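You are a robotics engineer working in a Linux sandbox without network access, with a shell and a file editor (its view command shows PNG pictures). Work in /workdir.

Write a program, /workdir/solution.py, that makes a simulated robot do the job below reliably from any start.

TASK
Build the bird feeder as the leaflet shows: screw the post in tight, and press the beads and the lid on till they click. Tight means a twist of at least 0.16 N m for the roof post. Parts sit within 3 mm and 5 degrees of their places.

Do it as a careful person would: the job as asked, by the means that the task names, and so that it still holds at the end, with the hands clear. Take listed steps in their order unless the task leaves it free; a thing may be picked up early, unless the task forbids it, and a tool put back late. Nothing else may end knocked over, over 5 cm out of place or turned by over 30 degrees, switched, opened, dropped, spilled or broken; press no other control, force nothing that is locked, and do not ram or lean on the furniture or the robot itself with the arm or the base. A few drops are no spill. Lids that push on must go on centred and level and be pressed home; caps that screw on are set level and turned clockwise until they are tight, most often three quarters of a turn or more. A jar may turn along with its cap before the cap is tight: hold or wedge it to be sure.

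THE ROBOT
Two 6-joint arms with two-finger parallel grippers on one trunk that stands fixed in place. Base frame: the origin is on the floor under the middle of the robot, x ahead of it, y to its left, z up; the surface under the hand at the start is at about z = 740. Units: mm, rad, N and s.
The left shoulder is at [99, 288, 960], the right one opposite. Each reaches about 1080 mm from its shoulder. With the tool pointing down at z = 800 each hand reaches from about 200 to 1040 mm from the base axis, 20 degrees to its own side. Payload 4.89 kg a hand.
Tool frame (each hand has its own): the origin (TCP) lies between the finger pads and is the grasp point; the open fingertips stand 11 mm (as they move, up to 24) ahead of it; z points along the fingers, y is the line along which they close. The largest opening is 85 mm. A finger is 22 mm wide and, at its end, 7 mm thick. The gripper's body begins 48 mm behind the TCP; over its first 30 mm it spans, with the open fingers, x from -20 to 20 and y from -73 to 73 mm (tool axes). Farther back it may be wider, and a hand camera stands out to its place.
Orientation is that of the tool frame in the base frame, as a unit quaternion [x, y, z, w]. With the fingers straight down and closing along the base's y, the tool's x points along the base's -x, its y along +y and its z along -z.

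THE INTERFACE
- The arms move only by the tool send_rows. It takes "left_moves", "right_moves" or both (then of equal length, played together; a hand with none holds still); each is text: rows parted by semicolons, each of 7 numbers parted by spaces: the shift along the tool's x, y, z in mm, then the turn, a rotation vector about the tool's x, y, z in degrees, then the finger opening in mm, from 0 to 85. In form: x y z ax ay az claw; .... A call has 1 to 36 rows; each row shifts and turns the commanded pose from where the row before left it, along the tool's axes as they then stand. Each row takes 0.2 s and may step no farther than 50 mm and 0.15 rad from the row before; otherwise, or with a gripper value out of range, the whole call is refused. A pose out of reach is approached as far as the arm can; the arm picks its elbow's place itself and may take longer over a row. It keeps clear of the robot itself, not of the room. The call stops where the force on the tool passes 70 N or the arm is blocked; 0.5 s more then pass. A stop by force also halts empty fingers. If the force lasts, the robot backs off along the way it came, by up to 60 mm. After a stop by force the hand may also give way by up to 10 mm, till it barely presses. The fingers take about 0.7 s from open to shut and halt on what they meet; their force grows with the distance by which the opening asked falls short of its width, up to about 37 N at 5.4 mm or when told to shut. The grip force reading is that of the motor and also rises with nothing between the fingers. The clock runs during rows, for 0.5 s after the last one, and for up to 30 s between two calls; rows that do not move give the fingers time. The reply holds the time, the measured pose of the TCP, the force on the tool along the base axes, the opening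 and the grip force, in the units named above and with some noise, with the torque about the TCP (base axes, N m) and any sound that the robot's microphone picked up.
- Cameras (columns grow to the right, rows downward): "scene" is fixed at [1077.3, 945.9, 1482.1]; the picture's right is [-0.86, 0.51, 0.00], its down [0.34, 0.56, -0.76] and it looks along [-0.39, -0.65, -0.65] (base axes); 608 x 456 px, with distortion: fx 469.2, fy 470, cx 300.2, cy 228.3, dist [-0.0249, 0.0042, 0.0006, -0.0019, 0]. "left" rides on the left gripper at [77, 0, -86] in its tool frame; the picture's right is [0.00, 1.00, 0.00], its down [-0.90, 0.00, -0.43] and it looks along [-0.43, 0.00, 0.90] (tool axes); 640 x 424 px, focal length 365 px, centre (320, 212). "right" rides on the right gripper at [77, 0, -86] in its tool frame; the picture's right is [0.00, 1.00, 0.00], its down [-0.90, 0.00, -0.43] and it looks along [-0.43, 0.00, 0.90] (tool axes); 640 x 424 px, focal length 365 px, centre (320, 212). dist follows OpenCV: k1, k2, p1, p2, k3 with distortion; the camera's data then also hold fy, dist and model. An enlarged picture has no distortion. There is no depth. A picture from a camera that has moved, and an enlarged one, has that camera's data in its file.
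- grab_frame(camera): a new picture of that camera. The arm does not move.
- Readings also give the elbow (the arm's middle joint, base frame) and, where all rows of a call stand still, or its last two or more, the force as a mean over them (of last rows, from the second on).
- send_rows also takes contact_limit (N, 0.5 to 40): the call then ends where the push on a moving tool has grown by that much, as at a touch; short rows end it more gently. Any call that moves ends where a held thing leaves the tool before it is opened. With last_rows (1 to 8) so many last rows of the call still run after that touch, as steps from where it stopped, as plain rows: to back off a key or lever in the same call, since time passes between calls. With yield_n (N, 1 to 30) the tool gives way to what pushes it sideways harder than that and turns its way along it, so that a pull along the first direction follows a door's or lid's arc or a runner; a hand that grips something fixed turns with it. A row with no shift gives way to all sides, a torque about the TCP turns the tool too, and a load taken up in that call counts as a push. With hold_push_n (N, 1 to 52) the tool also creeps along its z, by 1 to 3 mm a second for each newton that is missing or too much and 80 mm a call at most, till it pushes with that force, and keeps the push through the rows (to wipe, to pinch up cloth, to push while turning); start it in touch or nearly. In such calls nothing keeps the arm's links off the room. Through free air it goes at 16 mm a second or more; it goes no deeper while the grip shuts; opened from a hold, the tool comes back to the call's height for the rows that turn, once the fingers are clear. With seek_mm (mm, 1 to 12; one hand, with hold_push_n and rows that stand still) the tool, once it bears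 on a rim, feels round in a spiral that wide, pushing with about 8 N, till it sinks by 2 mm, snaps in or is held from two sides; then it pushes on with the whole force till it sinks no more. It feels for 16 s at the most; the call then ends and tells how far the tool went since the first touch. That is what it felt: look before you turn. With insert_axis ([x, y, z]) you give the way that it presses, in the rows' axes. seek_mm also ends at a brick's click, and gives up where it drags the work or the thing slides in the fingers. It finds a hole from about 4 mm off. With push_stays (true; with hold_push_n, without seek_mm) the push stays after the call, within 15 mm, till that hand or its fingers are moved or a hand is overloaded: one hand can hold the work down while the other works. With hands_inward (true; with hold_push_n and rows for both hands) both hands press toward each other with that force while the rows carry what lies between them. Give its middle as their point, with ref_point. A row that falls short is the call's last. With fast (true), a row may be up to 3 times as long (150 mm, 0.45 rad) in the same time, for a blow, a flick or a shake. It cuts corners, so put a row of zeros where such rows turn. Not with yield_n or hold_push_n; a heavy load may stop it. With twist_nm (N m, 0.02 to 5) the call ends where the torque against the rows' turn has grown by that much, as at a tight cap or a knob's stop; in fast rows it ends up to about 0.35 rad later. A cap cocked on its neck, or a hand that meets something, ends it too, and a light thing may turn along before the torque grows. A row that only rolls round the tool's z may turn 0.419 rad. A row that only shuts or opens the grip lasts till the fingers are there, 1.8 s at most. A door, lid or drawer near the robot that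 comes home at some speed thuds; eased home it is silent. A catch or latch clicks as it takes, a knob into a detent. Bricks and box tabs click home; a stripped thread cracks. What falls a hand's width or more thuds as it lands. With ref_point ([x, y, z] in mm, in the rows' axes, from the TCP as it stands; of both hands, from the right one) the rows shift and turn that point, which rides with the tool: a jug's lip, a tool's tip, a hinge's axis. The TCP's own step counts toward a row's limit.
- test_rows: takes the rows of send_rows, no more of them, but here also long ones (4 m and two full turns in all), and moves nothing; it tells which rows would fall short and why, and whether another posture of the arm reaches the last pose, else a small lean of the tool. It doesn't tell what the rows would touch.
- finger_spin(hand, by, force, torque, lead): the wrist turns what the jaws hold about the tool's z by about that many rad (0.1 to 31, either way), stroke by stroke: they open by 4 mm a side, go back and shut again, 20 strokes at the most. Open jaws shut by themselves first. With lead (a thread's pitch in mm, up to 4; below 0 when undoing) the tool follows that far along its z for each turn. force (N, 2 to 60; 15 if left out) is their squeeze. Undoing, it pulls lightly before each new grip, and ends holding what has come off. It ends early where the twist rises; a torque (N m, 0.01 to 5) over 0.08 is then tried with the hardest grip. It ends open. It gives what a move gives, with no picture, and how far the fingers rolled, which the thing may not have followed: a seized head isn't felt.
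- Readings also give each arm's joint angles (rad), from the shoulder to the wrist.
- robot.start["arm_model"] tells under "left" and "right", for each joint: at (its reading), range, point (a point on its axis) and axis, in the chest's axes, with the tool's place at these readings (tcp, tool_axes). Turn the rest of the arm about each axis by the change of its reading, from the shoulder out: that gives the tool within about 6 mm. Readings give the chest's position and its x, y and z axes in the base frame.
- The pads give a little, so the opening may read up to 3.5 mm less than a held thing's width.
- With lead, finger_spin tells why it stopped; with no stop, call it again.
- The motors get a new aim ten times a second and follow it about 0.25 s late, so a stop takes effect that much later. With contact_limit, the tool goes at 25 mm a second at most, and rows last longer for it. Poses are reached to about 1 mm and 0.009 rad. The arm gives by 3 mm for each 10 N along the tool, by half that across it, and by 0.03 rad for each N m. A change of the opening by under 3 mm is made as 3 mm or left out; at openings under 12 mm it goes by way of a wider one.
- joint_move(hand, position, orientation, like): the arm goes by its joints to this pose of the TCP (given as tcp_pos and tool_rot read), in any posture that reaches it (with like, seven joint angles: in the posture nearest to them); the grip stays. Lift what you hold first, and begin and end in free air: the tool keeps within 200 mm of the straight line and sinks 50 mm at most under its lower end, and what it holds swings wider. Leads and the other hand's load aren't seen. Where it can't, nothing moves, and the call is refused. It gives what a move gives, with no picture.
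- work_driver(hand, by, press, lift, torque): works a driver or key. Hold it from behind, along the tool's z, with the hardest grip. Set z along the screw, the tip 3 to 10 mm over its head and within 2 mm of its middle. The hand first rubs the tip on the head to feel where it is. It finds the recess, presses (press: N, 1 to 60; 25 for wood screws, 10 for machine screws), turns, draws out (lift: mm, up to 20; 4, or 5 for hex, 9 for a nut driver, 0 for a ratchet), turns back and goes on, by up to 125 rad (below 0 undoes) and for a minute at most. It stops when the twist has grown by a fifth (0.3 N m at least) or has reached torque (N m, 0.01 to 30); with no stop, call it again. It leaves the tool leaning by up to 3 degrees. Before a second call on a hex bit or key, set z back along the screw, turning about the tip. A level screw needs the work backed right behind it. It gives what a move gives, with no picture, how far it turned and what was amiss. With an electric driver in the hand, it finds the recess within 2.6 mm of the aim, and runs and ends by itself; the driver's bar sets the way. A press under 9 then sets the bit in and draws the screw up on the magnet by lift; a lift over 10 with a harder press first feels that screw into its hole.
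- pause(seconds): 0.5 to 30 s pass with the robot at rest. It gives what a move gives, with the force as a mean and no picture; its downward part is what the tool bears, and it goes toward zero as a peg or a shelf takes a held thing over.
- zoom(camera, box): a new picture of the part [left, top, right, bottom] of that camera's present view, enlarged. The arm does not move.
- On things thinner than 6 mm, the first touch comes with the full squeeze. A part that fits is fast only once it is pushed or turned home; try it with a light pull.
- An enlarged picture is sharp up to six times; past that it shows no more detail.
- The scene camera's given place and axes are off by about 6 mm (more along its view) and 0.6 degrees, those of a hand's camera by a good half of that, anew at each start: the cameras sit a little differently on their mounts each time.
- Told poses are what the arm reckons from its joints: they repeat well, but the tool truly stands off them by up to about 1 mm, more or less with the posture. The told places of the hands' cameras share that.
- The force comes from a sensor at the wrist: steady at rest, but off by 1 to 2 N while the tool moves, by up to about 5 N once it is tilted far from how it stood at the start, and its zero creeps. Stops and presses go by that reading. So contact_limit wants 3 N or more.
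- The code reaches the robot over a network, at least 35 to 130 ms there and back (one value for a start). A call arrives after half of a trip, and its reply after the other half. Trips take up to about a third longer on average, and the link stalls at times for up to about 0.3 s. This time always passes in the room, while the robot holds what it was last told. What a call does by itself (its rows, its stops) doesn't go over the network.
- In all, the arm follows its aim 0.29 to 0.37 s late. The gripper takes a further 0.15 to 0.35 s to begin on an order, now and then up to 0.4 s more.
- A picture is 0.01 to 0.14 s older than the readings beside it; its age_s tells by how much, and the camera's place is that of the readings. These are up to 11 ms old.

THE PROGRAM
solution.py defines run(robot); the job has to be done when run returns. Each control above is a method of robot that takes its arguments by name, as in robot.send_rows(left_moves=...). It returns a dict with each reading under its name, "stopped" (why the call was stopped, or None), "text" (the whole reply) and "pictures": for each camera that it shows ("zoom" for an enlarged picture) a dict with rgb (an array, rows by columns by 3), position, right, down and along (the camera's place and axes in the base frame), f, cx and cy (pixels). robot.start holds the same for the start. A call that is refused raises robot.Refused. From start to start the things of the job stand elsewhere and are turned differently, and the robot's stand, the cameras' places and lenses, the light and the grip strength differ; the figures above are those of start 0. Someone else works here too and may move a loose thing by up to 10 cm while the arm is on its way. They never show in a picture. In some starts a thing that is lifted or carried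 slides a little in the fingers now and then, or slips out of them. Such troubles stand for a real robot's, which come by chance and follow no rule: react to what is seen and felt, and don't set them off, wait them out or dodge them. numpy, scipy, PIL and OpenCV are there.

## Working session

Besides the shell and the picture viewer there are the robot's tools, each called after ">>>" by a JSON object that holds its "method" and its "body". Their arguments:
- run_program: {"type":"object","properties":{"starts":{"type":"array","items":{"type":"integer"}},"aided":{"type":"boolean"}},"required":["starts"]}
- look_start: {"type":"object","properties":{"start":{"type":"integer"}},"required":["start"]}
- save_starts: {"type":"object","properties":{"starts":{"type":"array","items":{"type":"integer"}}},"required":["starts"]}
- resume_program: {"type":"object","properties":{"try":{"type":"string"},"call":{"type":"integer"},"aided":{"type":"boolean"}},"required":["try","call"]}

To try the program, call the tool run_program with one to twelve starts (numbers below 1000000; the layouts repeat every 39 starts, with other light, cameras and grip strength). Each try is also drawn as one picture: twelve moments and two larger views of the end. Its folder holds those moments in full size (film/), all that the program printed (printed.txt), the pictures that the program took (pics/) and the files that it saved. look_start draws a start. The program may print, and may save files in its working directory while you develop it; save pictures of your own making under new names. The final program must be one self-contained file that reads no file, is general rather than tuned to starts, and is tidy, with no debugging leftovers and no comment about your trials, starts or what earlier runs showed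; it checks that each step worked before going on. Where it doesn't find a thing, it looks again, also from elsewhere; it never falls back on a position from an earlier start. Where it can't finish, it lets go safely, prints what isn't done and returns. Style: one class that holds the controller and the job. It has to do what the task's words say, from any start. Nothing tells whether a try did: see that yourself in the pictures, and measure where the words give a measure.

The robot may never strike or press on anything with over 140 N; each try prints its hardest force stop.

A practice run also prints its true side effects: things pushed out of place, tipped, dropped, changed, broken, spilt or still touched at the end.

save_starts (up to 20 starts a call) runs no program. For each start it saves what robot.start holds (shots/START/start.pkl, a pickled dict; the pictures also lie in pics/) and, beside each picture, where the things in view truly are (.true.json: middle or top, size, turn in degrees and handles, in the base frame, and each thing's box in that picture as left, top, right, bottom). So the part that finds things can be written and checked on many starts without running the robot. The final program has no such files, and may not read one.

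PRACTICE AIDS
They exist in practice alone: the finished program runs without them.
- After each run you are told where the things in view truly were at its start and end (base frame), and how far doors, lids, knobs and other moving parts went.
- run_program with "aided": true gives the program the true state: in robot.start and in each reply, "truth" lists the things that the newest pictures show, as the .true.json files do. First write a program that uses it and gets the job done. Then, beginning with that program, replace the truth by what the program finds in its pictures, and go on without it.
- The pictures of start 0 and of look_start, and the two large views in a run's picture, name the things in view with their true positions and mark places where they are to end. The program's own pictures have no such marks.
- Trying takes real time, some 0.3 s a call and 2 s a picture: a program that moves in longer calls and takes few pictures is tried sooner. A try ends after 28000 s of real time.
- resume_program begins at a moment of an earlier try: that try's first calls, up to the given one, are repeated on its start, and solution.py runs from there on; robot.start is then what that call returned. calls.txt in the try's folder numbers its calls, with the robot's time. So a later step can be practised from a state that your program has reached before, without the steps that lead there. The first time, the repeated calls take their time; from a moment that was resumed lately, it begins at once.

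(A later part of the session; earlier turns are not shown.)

```bash
cd /workdir && ls && ls runs | tail -5 && wc -l src/*.py && cat src/p1_geometry.py
```

```text
build.py
dev
dump.py
mont.py
pics
runs
shots
solution.py
src
start0
tmp
014_start1
014_start13
014_start14
014_start3
015_start17
  316 src/p1_geometry.py
  452 src/p2_vision.py
  333 src/p3_job.py
  376 src/p4_work.py
 1477 total
"""Builds the bird feeder: post, cups, spools, long rails, short rails, beads, lid.

Lengths are in mm. A pose is a 4 x 4 matrix in the base frame. A part's own frame has its
origin in the middle of its underside, z up, and x along its length.
"""
from functools import lru_cache
from itertools import combinations, product
from types import SimpleNamespace

import cv2
import numpy as np
from scipy.spatial import ConvexHull
from scipy.spatial.transform import Rotation

DEG = np.pi / 180
TABLE = 740.0
MIRROR = {"left": np.array([1.0, 1.0, 1.0]), "right": np.array([1.0, -1.0, 1.0])}

# The left arm; the right one is its mirror image.
ARM_BASE = np.array([60.0, 420.0, 960.0])
UPPER_ARM, FOREARM, WRIST_SIDE, WRIST_LINK, TOOL_LENGTH = 425.0, 392.0, 134.0, 100.0, 242.0
JOINT_LOW = np.array([-2.8, -1.5, 0.3, -1.0, 0.4, -2.95])
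JOINT_HIGH = np.array([2.8, 1.85, 2.75, 4.6, 2.75, 2.95])
CAMERA = np.array([[0, -0.903, -0.429, 77], [1, 0, 0, 0], [0, -0.429, 0.903, -86], [0, 0, 0, 1]])
PICTURE, FOCAL = np.array([640, 424]), 365.0

# Turned parts: (radius, height) from the foot up, and the corners that show as rings.
PROFILES = {
    "post": ([(0, 0), (16, 0), (16, 8), (10, 16), (9, 30), (12.5, 60), (14, 85), (14, 108),
              (10, 118), (10, 125), (4.7, 125), (4.7, 133), (3, 135), (0, 135)], (10,)),
    "cup": ([(0, 0), (15.5, 0), (17, 1.5), (17, 9), (14, 12), (21, 21), (23.7, 36), (23.7, 41),
             (24, 46), (21.8, 46), (0, 46)], (6, 7, 8, 9)),
    "spool": ([(0, 0), (13, 0), (13, 3), (12.2, 5), (12.2, 24), (13, 25), (13, 28), (3.6, 28),
               (0, 28)], (6, 7)),
    "bead": ([(0, 0), (7.5, 0), (10, 3.6), (11, 8), (11, 14), (9, 19), (4, 21.7), (0, 22)], ()),
    "lid": ([(0, 0), (85, 0), (85, 2.3), (83, 4), (60, 13.5), (35, 20), (12, 23), (12, 28),
             (15, 36), (15, 45), (11, 48), (0, 48)], (6,)),
}
BOXES = {"board": (210, 150, 18), "long rail": (202, 18, 12), "short rail": (142, 18, 12)}
RAIL_HOLES = {"long rail": 85.0, "short rail": 55.0}
DOWELS = [(85.0, 55.0), (-85.0, 55.0), (-85.0, -55.0), (85.0, -55.0)]
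POCKETS = [(46.5, 0.0), (-46.5, 0.0)]
BOARD_TOP, DOWEL_TOP, STUD_TOP = 18.0, 80.0, 30.0
LEAFLET_WIDTH, LEAFLET_HEIGHT, LEAFLET_SLOPE = 434.0, 266.0, np.tan(30 * DEG)

# The leaflet's steps, each with its parts' places on the board as (x, y, z, heading).
STEPS = {
    "post": [(0, 0, 18, 0)],
    "cup": [(*pocket, 13, 0) for pocket in POCKETS],
    "spool": [(*dowel, 18, 0) for dowel in DOWELS],
    "long rail": [(0, 55, 46, 0), (0, -55, 46, 0)],
    "short rail": [(85, 0, 58, np.pi / 2), (-85, 0, 58, np.pi / 2)],
    "bead": [(*dowel, 70, 0) for dowel in DOWELS],
    "lid": [(0, 0, 143, 0)],
}
# The height over the table at which a part meets its peg or pocket, and how far above its
# final place it stops before it is screwed or pressed home.
ENTRY = {"post": (STUD_TOP, 5), "cup": (BOARD_TOP, 0), "spool": (DOWEL_TOP, 0),
         "long rail": (DOWEL_TOP, 0), "short rail": (DOWEL_TOP, 0), "bead": (DOWEL_TOP, 1.6),
         "lid": (153, 2)}
# Where the pads take a part: its width there, that height, and the lowest the fingers may go.
HOLDS = {"post": (28, 97, 84), "cup": (48, 41, 28), "spool": (26, 17, 3.5), "bead": (22, 11, 3),
         "long rail": (18, 7, 2.5), "short rail": (18, 7, 2.5), "lid": (30, 40, 25)}
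LEANS = (0, 10, -10, 20, -20, 28, 35)
PLAY = 10       # the fingers open so much wider than a part
HOVER = 55      # the height from which a part is looked at before it is taken
TIGHT = 0.24    # N m; the leaflet asks for 0.16
# Sideways offsets to try where a part does not slip on; at each zero it is measured anew.
NUDGES = [(0, 0), (0, 0), (1.5, 0), (-0.8, 1.3), (-0.8, -1.3), (0, 0), (-2.5, 0), (1.3, 2.2),
          (1.3, -2.2), (0, 0)]


# ---------------------------------------------------------------- poses and the arm

def frame(x=0.0, y=0.0, z=0.0, rx=0.0, ry=0.0, rz=0.0):
    """The pose with this shift and this rotation vector."""
    pose = np.eye(4)
    pose[:3, :3] = cv2.Rodrigues(np.array([rx, ry, rz], float))[0]
    pose[:3, 3] = x, y, z
    return pose


def apply(pose, points):
    return points @ pose[:3, :3].T + pose[:3, 3]


def inverse(pose):
    return np.linalg.inv(pose)


def raised(pose, by):
    return frame(z=by) @ pose


def turn_of(pose):
    return Rotation.from_matrix(pose[:3, :3]).as_rotvec()


def distance(a, b):
    """How far apart two poses are on the plan."""
    return np.hypot(*(a[:2, 3] - b[:2, 3]))


def tilt(pose):
    return np.arccos(np.clip(pose[2, 2], -1, 1))


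def unit(vectors):
    return vectors / (np.linalg.norm(vectors, axis=-1, keepdims=True) + 1e-12)


def pointing(place, yaw=0.0, lean=0.0):
    """A tool that points down and faces along yaw, its fingers leaning forward by lean."""
    return frame(*place, rz=yaw) @ frame(ry=np.pi - lean)


def between(start, end, count):
    """Poses along the straight line after start and up to end."""
    shift, turn = end[:3, 3] - start[:3, 3], turn_of(inverse(start) @ end)
    return [frame(*shift * k) @ start @ frame(0, 0, 0, *turn * k)
            for k in np.arange(1, count + 1) / count]


def strides(start, end, step):
    """How many rows it takes from start to end, at so many mm a row."""
    change = inverse(start) @ end
    return max(np.linalg.norm(change[:3, 3]) / step, np.linalg.norm(turn_of(change)) / 0.13)


def straight(start, end, step):
    return between(start, end, int(strides(start, end, step)) + 1)


def halved(poses):
    """The poses with those half way between them."""
    return poses[:1] + [pose for pair in zip(poses, poses[1:]) for pose in between(*pair, 2)]


def joints_for(hand, tool):
    """The joint angles for a tool pose, or None where it is out of easy reach."""
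    x, z, place = (tool[:3, i] * MIRROR[hand] for i in (0, 2, 3))
    wrist = place - TOOL_LENGTH * z - ARM_BASE
    radius = np.hypot(wrist[0], wrist[1])
    if radius < 1.3 * WRIST_SIDE:
        return None
    heading = np.arctan2(wrist[1], wrist[0]) + np.arcsin(WRIST_SIDE / radius)
    ahead = np.array([np.cos(heading), np.sin(heading), 0.0])
    pitch = np.arctan2(z @ ahead, -z[2])
    link = ahead * np.cos(pitch) + [0, 0, np.sin(pitch)]
    end = wrist - WRIST_LINK * link
    out, up = end @ ahead, end[2]
    bend = (out**2 + up**2 - UPPER_ARM**2 - FOREARM**2) / (2 * UPPER_ARM * FOREARM)
    if abs(bend) > 1:
        return None
    elbow = np.arccos(bend)
    shoulder = np.arctan2(out, up) - np.arctan2(FOREARM * np.sin(elbow), UPPER_ARM + FOREARM * bend)
    swing = np.arccos(np.clip(z[0] * ahead[1] - z[1] * ahead[0], -1, 1))
    roll = np.arctan2(np.linalg.det([z, link, x]), -link @ x)
    joints = np.array([-heading, shoulder, elbow, shoulder + elbow + pitch, swing, roll])
    return joints if np.all((joints > JOINT_LOW) & (joints < JOINT_HIGH)) else None


def arm_at(hand, joints):
    """The tool pose at these joint angles, and points along the forearm and the wrist."""
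    heading, shoulder, elbow, wrist, swing, roll = joints * [-1, 1, 1, 1, 1, 1]
    ahead = np.array([np.cos(heading), np.sin(heading), 0.0])
    side, up = np.array([-ahead[1], ahead[0], 0.0]), np.array([0.0, 0.0, 1.0])
    slope, pitch = shoulder + elbow, wrist - shoulder - elbow
    middle = ARM_BASE + UPPER_ARM * (np.sin(shoulder) * ahead + np.cos(shoulder) * up)
    end = middle + FOREARM * (np.sin(slope) * ahead + np.cos(slope) * up)
    link = np.cos(pitch) * ahead + np.sin(pitch) * up
    centre = end - WRIST_SIDE * side + WRIST_LINK * link
    z = np.sin(swing) * (np.sin(pitch) * ahead - np.cos(pitch) * up) - np.cos(swing) * side
    x = np.sin(roll) * np.cross(z, link) - np.cos(roll) * link
    x, z, place = np.array([x, z, centre + TOOL_LENGTH * z]) * MIRROR[hand]
    tool = np.eye(4)
    tool[:3] = np.column_stack([x, np.cross(z, x), z, place])
    spine = [(middle + end) / 2, (middle + 3 * end) / 4, end, end - WRIST_SIDE / 2 * side,
             end - WRIST_SIDE * side, centre]
    return tool, np.array(spine) * MIRROR[hand]


def by_joints(hand, start, end):
    """Poses after start and up to end on the way along which all joints turn evenly."""
    first, last = joints_for(hand, start), joints_for(hand, end)
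    count = int(strides(start, end, 40)) + 1
    while True:
        poses = [arm_at(hand, joints)[0] for joints in np.linspace(first, last, count + 1)]
        worst = max(strides(*pair, 45) for pair in zip(poses, poses[1:]))
        if worst <= 1:
            return poses[1:]
        count = int(count * worst) + 1


def within_reach(hand, tool, inward):
    """The pose drawn toward the arm's base by inward mm, or by as many more as it takes."""
    toward = unit((ARM_BASE * MIRROR[hand] - tool[:3, 3]) * [1, 1, 0])
    for by in range(inward, inward + 300, 20):
        if joints_for(hand, frame(*toward * by) @ tool) is not None:
            return frame(*toward * by) @ tool
    return None


# ---------------------------------------------------------------- shapes

def block(xs, ys, zs):
    return np.array(list(product(xs, ys, zs)), float)


def turned(profile, x=0.0, y=0.0, sides=12):
    angles = np.arange(sides) * 2 * np.pi / sides
    return np.array([(x + r * np.cos(a), y + r * np.sin(a), z) for r, z in profile for a in angles])


def fingertip(opening):
    """How far the fingertips stand ahead of the TCP."""
    return np.sqrt(57.15**2 - (opening / 2 - 5.1) ** 2) - 32.85


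@lru_cache(None)
def pieces(kind, opening=0):
    """A thing, or the gripper at some opening, as the corners of convex pieces."""
    if kind == "gripper":
        half, tip = opening / 2, fingertip(opening)
        pad = [(half, tip), (half + 7, tip), (half + 14, tip - 38), (half, tip - 38)]
        links = [(half, tip - 38), (half + 14, tip - 32), (half + 32, tip - 48),
                 (62 + opening / 8, -62), (62 + opening / 8, -90), (8, -90)]
        fingers = [np.array([(x, side * y, z) for y, z in shape for x in (-width, width)])
                   for shape, width in ((pad, 11), (links, 20)) for side in (1, -1)]
        return fingers + [block((-20, 20), (-38, 38), (-100, -48)),
                          block((-52, -30), (-14, 14), (-122, -87)),
                          block((64, 102), (-22, 22), (-118, -78)),
                          turned([(40, -200), (40, -100)])]
    if kind == "leaflet":
        back, half = LEAFLET_HEIGHT * LEAFLET_SLOPE, LEAFLET_WIDTH / 2
        return [np.array([(x, y, z) for y in (-half, half)
                          for x, z in ((0, 0), (back, LEAFLET_HEIGHT), (back + 20, 0))])]
    if kind in BOXES:
        length, width, height = BOXES[kind]
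        found = [block((-length / 2, length / 2), (-width / 2, width / 2), (0, height))]
        if kind == "board":
            found += [turned([(3.2, BOARD_TOP), (3.2, DOWEL_TOP)], *dowel, 6) for dowel in DOWELS]
        return found
    profile = PROFILES[kind][0]
    cuts = {"post": (1, 4, 9, 12), "lid": (1, 6, 10)}.get(kind, (1, len(profile) - 2))
    return [turned(profile[a:b + 1], sides=24 if kind == "lid" else 12)
            for a, b in zip(cuts, cuts[1:])]


def height_of(kind):
    return BOXES[kind][2] if kind in BOXES else PROFILES[kind][0][-1][1]


def middle_of(kind, pose):
    return apply(pose, np.array([0, 0, height_of(kind) / 2]))


def faces(corners):
    """The outward planes (normal, offset) round a convex piece."""
    return np.unique(ConvexHull(corners).equations.round(5), axis=0)


@lru_cache(None)
def hulls(kind, opening=0):
    return [faces(piece) for piece in pieces(kind, opening)]


@lru_cache(None)
def skin(kind, opening=0):
    """Points spread over the surface of a thing or of the gripper."""
    found = []
    for piece in pieces(kind, opening):
        points = [piece]
        for triangle in piece[ConvexHull(piece).simplices]:
            n = int(np.ptp(triangle, axis=0).max() / 6) + 1
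            points.append([np.array([i, j, n - i - j]) @ triangle / n
                           for i in range(n + 1) for j in range(n + 1 - i)])
        points = np.vstack(points)
        cell = np.clip(np.ptp(piece, axis=0).max() / 7, 5, 12)
        found.append(points[np.unique(np.floor(points / cell), axis=0, return_index=True)[1]])
    return np.vstack(found)


def columns(kind, pose):
    """A thing's pieces drawn down to the table: what is clear of them may rise straight up."""
    found = []
    for piece in pieces(kind):
        corners = apply(pose, piece)
        corners = np.vstack([corners, corners * [1, 1, 0] + [0, 0, TABLE - 50]])
        found.append((corners.min(0), corners.max(0), faces(corners)))
    return found


def gaps(points, obstacles, within):
    """The distances from the points to those obstacles that come within so many mm of them."""
    low, high = points.min(0) - within, points.max(0) + within
    found = [within]
    for first, last, planes in obstacles:
        if (first < high).all() and (last > low).all():
            near = points[((points > first - within) & (points < last + within)).all(1)]
            if len(near):
                found.append(min((near @ planes[:, :3].T + planes[:, 3]).max(1).min(), within))
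    return np.array(found)


def shaded(points, eye, solids, margin):
    """Which of the points lie behind one of the convex solids, grown by margin."""
    hidden = np.zeros(len(points), bool)
    for planes in solids:
        at_eye = planes[:, :3] @ eye + planes[:, 3] - margin
        change = (points - eye) @ planes[:, :3].T + 1e-9
        crossing = -at_eye / change
        enters = np.where(change < 0, crossing, 0).max(1)
        leaves = np.where(change > 0, crossing, 1).min(1)
        hidden |= np.maximum(enters, 0) < np.minimum(leaves, 1)
    return hidden
```

```bash
cd /workdir && cat src/p2_vision.py
```

```text
# ---------------------------------------------------------------- pictures

# Hue (degrees) and saturation of each part, once the table has been balanced to grey.
COLOURS = {"post": (-20, 13, 0.4, 1), "bead": (39, 68, 0.4, 1), "board": (14, 39, 0.14, 0.7),
           "spool": (14, 42, 0.12, 0.7), "cup": (20, 48, 0.15, 0.7), "lid": (180, 215, 0.1, 0.65),
           "short rail": (210, 240, 0.25, 1), "long rail": (-60, 300, 0, 0.2)}
# The least score (see judge) at which a thing counts as seen.
GOOD_FIT = {"board": 0.42, "post": 0.4, "cup": 0.32, "spool": 0.36, "long rail": 0.46,
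            "short rail": 0.42, "bead": 0.36, "lid": 0.4}


def white_balance(rgb):
    """The colour of the pale surfaces in a picture."""
    pixels = cv2.blur(rgb, (5, 5)).reshape(-1, 3) + 1.0
    bright = pixels.max(1)
    pale = pixels[(pixels.min(1) > 0.75 * bright) & (bright > 80) & (bright < 245)]
    return np.median(pale / pale.mean(1, keepdims=True), 0) if len(pale) > 500 else np.ones(3)


def make_view(picture, tool, opening, white, mount):
    """A picture with its camera's pose and what the searches below need of it."""
    told = np.eye(4)
    axes = np.column_stack([picture["right"], picture["down"], picture["along"]])
    told[:3] = np.column_stack([Rotation.from_matrix(axes).as_matrix(), picture["position"]])
    rgb = cv2.GaussianBlur((picture["rgb"] / white).astype(np.float32), (0, 0), 0.8)
    hue, saturation, _ = cv2.split(cv2.cvtColor(rgb / 255, cv2.COLOR_RGB2HSV))
    view = SimpleNamespace(rgb=rgb, hue=(hue + 60) % 360 - 60, saturation=saturation, slopes={},
                           told=told, told_focal=picture["f"], tool=tool, opening=int(opening),
                           centre=np.array([picture["cx"], picture["cy"]]) - 0.5)
    return remount(view, mount)


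def remount(view, mount):
    """The view with its camera's shift, turn and focal length corrected."""
    camera = view.told @ frame(*mount[:6])
    return SimpleNamespace(**{**vars(view), "camera": camera, "eye": camera[:3, 3],
                              "focal": view.told_focal * (1 + mount[6])})


def imagined_view(tool, opening):
    """What the hand's camera would take in from this tool pose."""
    camera = tool @ CAMERA
    return SimpleNamespace(camera=camera, eye=camera[:3, 3], focal=FOCAL, centre=PICTURE / 2,
                           tool=tool, opening=int(opening))


def project(view, points):
    local = (points - view.eye) @ view.camera[:3, :3]
    return view.centre + view.focal * local[..., :2] / np.maximum(local[..., 2:], 1)


def sight(view, pixels):
    flat = (np.asarray(pixels, float) - view.centre) / view.focal
    return np.concatenate([flat, np.ones_like(flat[..., :1])], -1) @ view.camera[:3, :3].T


def on_level(view, pixels, height):
    """Where the pixels lie if they show something this high over the table."""
    rays = sight(view, pixels)
    return view.eye + rays * (TABLE + height - view.eye[2]) / np.minimum(rays[..., 2:], -0.05)


def pixel_size(view, point):
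    return max((point - view.eye) @ view.camera[:3, 2], 20) / view.focal


def sample(image, pixels):
    grid = pixels.astype(np.float32)
    return cv2.remap(image, grid[..., 0], grid[..., 1], cv2.INTER_LINEAR,
                     borderMode=cv2.BORDER_REPLICATE)


def visible(view, points, others):
    """Which points are in the picture and behind neither the fingers nor the other things."""
    pixels = project(view, points)
    seen = ((pixels > 4) & (pixels < PICTURE - 5)).all(1)
    solids = [(view.tool, hulls("gripper", view.opening)[:5])]
    for pose, planes in solids + [(other.pose, hulls(other.kind)) for other in others]:
        if seen.any():
            back = inverse(pose)
            seen[seen] = ~shaded(apply(back, points[seen]), apply(back, view.eye), planes, 1.5)
    return seen


def coloured(view, kind):
    first, last, least, most = COLOURS[kind]
    return ((view.hue >= first) & (view.hue <= last) & (view.saturation >= least)
            & (view.saturation <= most) & (view.rgb.max(2) > 30))


# ---------------------------------------------------------------- outlines and how they fit

def ring(x, y, z, radius, count):
    angles = np.arange(count) * 2 * np.pi / count
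    out = np.column_stack([np.cos(angles), np.sin(angles), 0 * angles])
    return np.hstack([[x, y, z] + radius * out, np.cross([0, 0, 1], out)])


def edge(start, end, count):
    start, end = np.array(start, float), np.array(end, float)
    points = start + np.outer((np.arange(count) + 0.5) / count, end - start)
    return np.hstack([points, np.tile(unit(end - start), (count, 1))])


def turned_outline(profile, rings, eye):
    """The rings and the silhouette of a turned shape as seen from eye."""
    profile = np.array(profile, float)
    steps = np.diff(profile, axis=0)
    normals = unit(steps[:, ::-1] * [1, -1])
    spacing = np.sqrt(profile.max()) / 3
    lines = []
    for i, (radius, z) in enumerate(profile[1:-1], 1):
        circle = ring(0, 0, z, radius, int(np.clip(2 * np.pi * radius / spacing, 12, 90)))
        towards = (eye - circle[:, :3])
        local = np.column_stack([(towards[:, :2] * circle[:, :2]).sum(1) / radius, towards[:, 2]])
        below, above = local @ normals[i - 1] > 0, local @ normals[i] > 0
        lines.append(circle[below | above if i in rings else below ^ above])
    reach, bearing = np.hypot(*eye[:2]) + 1e-6, np.arctan2(eye[1], eye[0])
    for start, step, normal in zip(profile, steps, normals):
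        level = normal[0] * start[0] - normal[1] * (eye[2] - start[1])
        if abs(level) < abs(normal[0]) * reach:
            for angle in bearing + np.array([1, -1]) * np.arccos(level / (normal[0] * reach)):
                ends = [(r * np.cos(angle), r * np.sin(angle), z) for r, z in (start, start + step)]
                lines.append(edge(*ends, int(np.hypot(*step) / spacing) + 1))
    lines = np.vstack(lines)
    rays = lines[:, None, :3] + unit(eye - lines[:, None, :3]) * np.geomspace(1, 150, 40)[:, None]
    body = np.interp(rays[..., 2], profile[:, 1], profile[:, 0], 0, 0)
    return lines[~(np.hypot(rays[..., 0], rays[..., 1]) < body - 0.15).any(1)]


def outline(kind, eye):
    """Points and directions, a row each, along the edges that a thing shows from eye."""
    if kind in PROFILES:
        return turned_outline(*PROFILES[kind], eye)
    if kind == "leaflet":
        sheet = pieces(kind)[0][[0, 1, 4, 3]]
        return np.vstack([edge(sheet[i], sheet[(i + 1) % 4], 40) for i in range(4)])
    length, width, height = BOXES[kind]
    corners = [(x * length / 2, y * width / 2, height) for x, y in np.sign(DOWELS)]
    count = (30, 24) if kind == "board" else (30, 8)
    lines = [edge(corners[i], corners[(i + 1) % 4], count[i % 2]) for i in range(4)]
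    if kind != "board":
        return np.vstack(lines + [ring(x * RAIL_HOLES[kind], 0, height, 4, 16) for x in (1, -1)])
    lines += [ring(*pocket, height, 18, 24) for pocket in POCKETS]
    for dowel in DOWELS:
        side = unit(np.cross([0, 0, 1], eye - [*dowel, 0])) * 3
        lines += [edge([*dowel, height + 3] + s, [*dowel, DOWEL_TOP - 3] + s, 12)
                  for s in (side, -side)]
    return np.vstack(lines)


def lines_in(view, kind, pose, others):
    """The part of a thing's outline that the view shows, and how large a share that is."""
    lines = outline(kind, apply(inverse(pose), view.eye))
    seen = visible(view, apply(pose, lines[:, :3]), others)
    return lines[seen], seen.mean()


def trace(view, lines, poses):
    """The pixels of the lines and their normals in the picture, for one pose or many."""
    turns, shifts = np.swapaxes(poses[..., :3, :3], -1, -2), poses[..., None, :3, 3]
    pixels = project(view, lines[:, :3] @ turns + shifts)
    along = unit(project(view, (lines[:, :3] + 0.1 * lines[:, 3:]) @ turns + shifts) - pixels)
    return pixels, along[..., ::-1] * [1, -1]


def support(view, lines, poses, blur=1.0):
    """For each pose, how well (0 to 1) the picture's edges run along the lines."""
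    if blur not in view.slopes:
        smooth = cv2.GaussianBlur(np.log(view.rgb + 15), (0, 0), 0.7 * blur)
        gx, gy = (cv2.Sobel(smooth, -1, *order, scale=blur / 8) for order in ((1, 0), (0, 1)))
        view.slopes[blur] = np.dstack([(g * h).sum(2) for g, h in ((gx, gx), (gx, gy), (gy, gy))])
    pixels, normals = trace(view, lines, poses)
    xx, xy, yy = np.moveaxis(sample(view.slopes[blur], pixels), -1, 0)
    nx, ny = np.moveaxis(normals, -1, 0)
    across = np.maximum(xx * nx * nx + 2 * xy * nx * ny + yy * ny * ny, 0)
    along = np.sqrt(np.maximum(xx + yy - across, 0))
    strength = np.maximum(np.sqrt(across) - 2 * along, 0)
    return (strength / (strength + along + 0.02)).mean(-1)


def nearest_edges(view, lines, pose, reach):
    """The strongest edge across each line, within reach pixels."""
    pixels, normals = trace(view, lines, pose)
    steps = np.arange(-reach - 1, reach + 1.1, 0.5)
    probes = pixels[:, None] + steps[:, None] * normals[:, None]
    sideways = normals[:, None, ::-1] * [1, -1]
    profile = sum(sample(view.rgb, probes + k * sideways) for k in (-1, 0, 1)) / 3
    slope, steps = np.linalg.norm(profile[:, 2:] - profile[:, :-2], axis=2), steps[1:-1]
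    best = (slope * (1 - 0.5 * (steps / reach) ** 2))[:, 1:-1].argmax(1) + 1
    before, peak, after = (slope[np.arange(len(best)), best + k] for k in (-1, 0, 1))
    offset = steps[best] + 0.25 * (before - after) / np.minimum(before - 2 * peak + after, -1e-6)
    good = (peak >= before) & (peak >= after) & (peak > 4)
    return lines[good, :3], (pixels + offset[:, None] * normals)[good], normals[good]


def shifted(pose, pivot, change):
    """The pose after a shift and a turn that are given in the pivot's frame."""
    return pivot @ frame(*change) @ inverse(pivot) @ pose


def sweep(view, kind, pose, pivot, spread, others):
    """The best pose on ever finer grids that start out as wide as spread."""
    spread = np.array(spread, float)
    while True:
        lines = lines_in(view, kind, pose, others)[0]
        if len(lines) < 12:
            return pose
        lines = lines[::len(lines) // 150 + 1]
        lever = np.linalg.norm(apply(inverse(pivot) @ pose, lines[:, :3]), axis=1).mean()
        width = spread * np.repeat([1, lever], 3) / pixel_size(view, pose[:3, 3])
        step = max(1.0, width.max() / (9 if np.count_nonzero(spread) < 3 else 5))
        counts = np.round(width / step).astype(int)
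        grid = np.array(list(product(*(np.arange(-n, n + 1) / max(n, 1) for n in counts))))
        changes = np.tile(np.eye(4), (len(grid), 1, 1))
        changes[:, :3, 3] = (grid * spread)[:, :3]
        changes[:, :3, :3] = Rotation.from_rotvec((grid * spread)[:, 3:]).as_matrix()
        poses = pivot @ changes @ inverse(pivot) @ pose
        scores = support(view, lines, poses, float(np.round(step)))
        pose = poses[(scores * (1 - 0.04 * (grid**2).sum(1))).argmax()]
        if step < 1.5:
            return pose
        spread *= np.minimum(1.5 * step / (width + 1e-9), 1)


def refine(views, kind, pose, pivot, doubt, others, reaches=(3, 2), mount=None):
    """Fits a thing's outline to the views. doubt gives the freedom of each of the pose's six
    numbers and, with mount, that of the camera's seven too. Returns both."""
    doubt = np.array(doubt, float)
    free = np.flatnonzero(doubt)

    def unpack(values):
        change = np.zeros(len(doubt))
        change[free] = values * doubt[free]
        moved = views if mount is None else [remount(view, mount + change[6:]) for view in views]
        return shifted(pose, pivot, change[:6]), moved, change[6:]

    def misses(values):
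        place, moved, _ = unpack(values)
        return np.concatenate([((project(view, apply(place, points)) - pixels) * normals).sum(1)
                               for view, (points, pixels, normals) in zip(moved, edges)])

    values = np.zeros(len(free))
    for reach in reaches:
        place, moved, _ = unpack(values)
        shown = [lines_in(view, kind, place, others)[0] for view in moved]
        edges = [nearest_edges(view, lines, place, reach) if len(lines) else
                 (np.zeros((0, 3)), np.zeros((0, 2)), np.zeros((0, 2)))
                 for view, lines in zip(moved, shown)]
        for _ in range(5):
            miss = misses(values)
            slopes = np.column_stack([misses(values + nudge) - miss
                                      for nudge in 1e-4 * np.eye(len(free))]) / 1e-4
            weighted = slopes.T * 0.3 / (1 + (4 * miss / reach) ** 2)
            values = values - np.linalg.solve(weighted @ slopes + np.eye(len(free)),
                                              weighted @ miss + values)
    place, _, change = unpack(values)
    return place, None if mount is None else mount + change


def judge(view, kind, pose, others):
    """How much of a thing the view should show at this pose, and how well it does (0 to 1)."""
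    lines, share = lines_in(view, kind, pose, others)
    if len(lines) < 12:
        return 0.0, 0.0
    if kind in BOXES:
        length, width, height = BOXES[kind]
        spots = block(np.linspace(-0.3, 0.3, 9) * length, (-width / 5, width / 5), [height])
    else:
        radius, height = {"post": (4, 85), "cup": (13, 44), "spool": (8.5, 28), "bead": (5, 11),
                          "lid": (65, 12)}[kind]
        spots = ring(0, 0, height, radius, 16)[:, :3]
    spots = apply(pose, spots)
    spots = spots[visible(view, spots, [other for other in others if other.kind != "board"])]
    tint = 1.0
    if len(spots) > 3:
        u, v = project(view, spots).round().astype(int).T
        tint = min(coloured(view, kind)[v, u].mean() / 0.5, 1)
    return share, support(view, lines, pose[None])[0] * tint


def locate(view, kind, pose, slack, others):
    """The pose of a thing that rests within slack mm of where it is thought to be."""
    pivot = frame(*middle_of(kind, pose))
    swivel = 0.0 if kind in PROFILES and tilt(pose) < 0.5 else min(slack / 70, 0.15)
    if kind != "post" and kind in PROFILES:
        swivel *= 3
    pose = sweep(view, kind, pose, pivot, [slack, slack, 0, 0, 0, swivel], others)
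    pivot = frame(*middle_of(kind, pose))
    return refine([view], kind, pose, pivot, [4, 4, 0, 0, 0, swivel], others)[0]


# ---------------------------------------------------------------- finding things

def lying(kind, x, y, heading):
    """A turned part on its side, its middle over x, y and its top towards heading."""
    radius = max(r for r, _ in PROFILES[kind][0]) if kind != "post" else 14.6
    slope = 1.3 * DEG if kind == "post" else 0.0
    return (frame(x, y, TABLE + radius, rz=heading) @ frame(ry=np.pi / 2 + slope)
            @ frame(z=-height_of(kind) / 2))


def patches(view, kind, height, least):
    """The patches of a part's colour, as (middle, heading, length, width, border) at a height."""
    mask = cv2.morphologyEx(coloured(view, kind).astype(np.uint8), cv2.MORPH_OPEN,
                            np.ones((7, 7) if kind == "board" else (3, 3)))
    for contour in cv2.findContours(mask, cv2.RETR_LIST, cv2.CHAIN_APPROX_NONE)[0]:
        border = on_level(view, contour[:, 0], height)[:, :2].astype(np.float32)
        if cv2.contourArea(border) > least and cv2.contourArea(contour, True) < 0:
            middle, size, angle = cv2.minAreaRect(border)
            heading = (angle + 90 * (size[1] > size[0])) * DEG
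            yield np.array(middle), heading, max(size), min(size), border


def peaks(image, size, least):
    rows, cols = np.nonzero((image > least) & (image >= cv2.dilate(image, np.ones((size, size)))))
    order = np.argsort(-image[rows, cols])[:80]
    return np.column_stack([cols, rows])[order]


def guesses(view):
    """Rough (kind, poses, slack) of what in a view looks like a part on the table."""
    def flat(middle, heading=0.0):
        return frame(middle[0], middle[1], TABLE, rz=heading)

    for middle, heading, length, width, _ in patches(view, "board", 18, 14000):
        if length < 290 and width < 220:
            yield "board", [flat(middle, heading + turn) for turn in (0, np.pi / 2)], 35
    for middle, _, length, _, _ in patches(view, "lid", 10, 5000):
        if length < 210:
            yield "lid", [flat(middle)], 45
    for middle, heading, length, _, border in patches(view, "post", 14, 600):
        if length < 400:
            foot = border[np.linalg.norm(border - view.eye[:2], axis=1).argmin()]
            standing = flat(foot + 16 * unit(middle - foot))
            yield "post", [standing, lying("post", *middle, heading),
                           lying("post", *middle, heading + np.pi)], 15
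    for middle, heading, length, width, _ in patches(view, "short rail", 10, 1200):
        if length < 165 and width < 40:
            along = np.array([np.cos(heading), np.sin(heading)]) * (142 - length) / 2
            yield "short rail", [flat(middle + k * along, heading) for k in (1, -1)], 7
    for middle, _, length, width, _ in patches(view, "bead", 11, 130):
        if length < 48 and width < 32:
            yield "bead", [flat(middle)], 5
    scale = pixel_size(view, on_level(view, view.centre, 20))
    grey = np.log(view.rgb.max(2) + 15)
    size = int(8 / scale) * 2 + 1
    dark = cv2.morphologyEx(grey, cv2.MORPH_BLACKHAT, np.ones((size, size)))
    seeds = cv2.GaussianBlur(np.minimum(dark, 0.4) * coloured(view, "cup"), (0, 0), 11 / scale)
    for pixel in peaks(seeds, 2 * size + 1, 0.07)[:8]:
        yield "cup", [flat(on_level(view, pixel, 44))], 10
    spots = peaks(cv2.GaussianBlur(dark, (0, 0), 2 / scale), size, 0.25)
    holes = []
    for pixel in spots:
        for kind, height in (("spool", 28), ("long rail", 12)):
            place = on_level(view, pixel, height)
            around = project(view, ring(*place, 7.5, 12)[:, :3])[None]
            if ((sample(grey, around) > grey[pixel[1], pixel[0]] + 0.2).mean() > 0.9
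                    and sample(coloured(view, kind).astype(np.float32), around).mean() > 0.55):
                if kind == "spool":
                    yield kind, [flat(place)], 4
                else:
                    holes.append(place)
    for a, b in combinations(holes, 2):
        if abs(np.linalg.norm(b - a) - 2 * RAIL_HOLES["long rail"]) < 8:
            yield "long rail", [flat((a + b) / 2, np.arctan2(*(b - a)[1::-1]))], 3


def landmarks(view):
    """The rays to a view's SIFT features, and their descriptors."""
    grey = cv2.equalizeHist(np.clip(view.rgb.mean(2), 0, 255).astype(np.uint8))
    points, descriptors = cv2.SIFT_create(1500, contrastThreshold=0.02).detectAndCompute(grey, None)
    return unit(sight(view, np.array([point.pt for point in points]).reshape(-1, 2))), descriptors


def triangulate(first, second):
    """The points in space that two views both show."""
    (rays, marks), (other_rays, other_marks) = first.landmarks, second.landmarks
    base = second.eye - first.eye
    if min(len(rays), len(other_rays)) < 2 or np.linalg.norm(base) < 50:
        return np.zeros((0, 3))
    pairs = [(best.queryIdx, best.trainIdx)
             for best, next_best in cv2.BFMatcher().knnMatch(marks, other_marks, 2)
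             if best.distance < 0.8 * next_best.distance]
    i, j = np.array(pairs, int).reshape(-1, 2).T
    normals = np.cross(rays[i], other_rays[j])
    sines = np.linalg.norm(normals, axis=1) + 1e-9
    lengths = (np.cross(base, other_rays[j]) * normals).sum(1) / sines**2
    good = (sines > 0.12) & (np.abs(normals @ base) / sines < 6) & (lengths > 150)
    return (first.eye + lengths[:, None] * rays[i])[good]


def fit_leaflet(cloud, views):
    """The leaflet's pose from points in space, and the share of its width that they cover."""
    height = cloud[:, 2] - TABLE
    cloud = cloud[(height > 30) & (height < LEAFLET_HEIGHT)]
    setback = (cloud[:, 2] - TABLE) * LEAFLET_SLOPE
    best = np.zeros(len(cloud), bool), 0.0, 0.0
    for heading in np.arange(0, 360) * DEG if len(cloud) else ():
        depth = cloud[:, :2] @ [np.cos(heading), np.sin(heading)] - setback
        ordered = np.sort(depth)
        start = ordered[(np.searchsorted(ordered, ordered + 10) - np.arange(len(depth))).argmax()]
        on_sheet = (depth >= start) & (depth < start + 10)
        if on_sheet.sum() > best[0].sum():
            best = on_sheet, heading, start + 5
    on_sheet, heading, depth = best
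    if on_sheet.sum() < 25 or np.std(cloud[on_sheet, 2]) < 20:
        return None, 0.0
    left, right = np.percentile(cloud[on_sheet, :2] @ [-np.sin(heading), np.cos(heading)], [2, 98])
    pose = frame(rz=heading) @ frame(depth, (left + right) / 2, TABLE)
    slack = max(LEAFLET_WIDTH - (right - left), 30) / 2
    poses = np.array([pose @ frame(y=y) for y in np.arange(-slack, slack, 2)])
    shown = [(view, lines_in(view, "leaflet", pose, [])[0]) for view in views]
    scores = sum((support(view, lines, poses, 3.0) * len(lines) for view, lines in shown
                  if len(lines)), np.zeros(len(poses)))
    return poses[scores.argmax()], (right - left) / LEAFLET_WIDTH


# ---------------------------------------------------------------- grasps

def grasps(kind, leans):
    """(cost, tool pose in the part's frame) of the ways to hold a part, the handiest first."""
    width, height, floor = HOLDS[kind]
    offsets = {"long rail": (0, 25, -25, 42, -42, 55, -55), "short rail": (0, 18, -18, 32, -32)}
    found = []
    for lean, offset in product(np.array(leans) * DEG, offsets.get(kind, (0,))):
        depth = (height - floor - 11 * abs(np.sin(lean))) / np.cos(lean)
        hold = pointing((offset, 0, height), 0, lean) @ frame(z=max(depth, -2) - fingertip(width))
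        found.append((2 * lean**2 + abs(lean) + abs(offset) / 80, hold))
    return sorted(found, key=lambda grasp: grasp[0])


def side_grasps(kind, slants):
    """The same for a turned part on its side, the tool slanting this far from the part's axis."""
    width = HOLDS[kind][0]
    height = HOLDS[kind][1] if kind in ("post", "cup") else height_of(kind) / 2
    found = []
    for slant in np.array(slants) * DEG:
        depth = (width / 2 - 2.5 - 11 * np.cos(slant)) / abs(np.sin(slant))
        if kind != "post":
            depth = min(depth, (height - 2.5 - 11 * abs(np.sin(slant))) / max(np.cos(slant), 0.1))
        hold = pointing((0, 0, height), 0, slant) @ frame(z=depth - fingertip(width))
        found.append((abs(abs(slant) - 45 * DEG), hold))
    return sorted(found, key=lambda grasp: grasp[0])


def like_poses(kind, pose):
    """The poses that look the same as this one and leave the fingers' line level."""
    count = 24 if kind in PROFILES and tilt(pose) < 0.5 else 2
    return [pose @ frame(rz=2 * np.pi * k / count) for k in range(count)]
```

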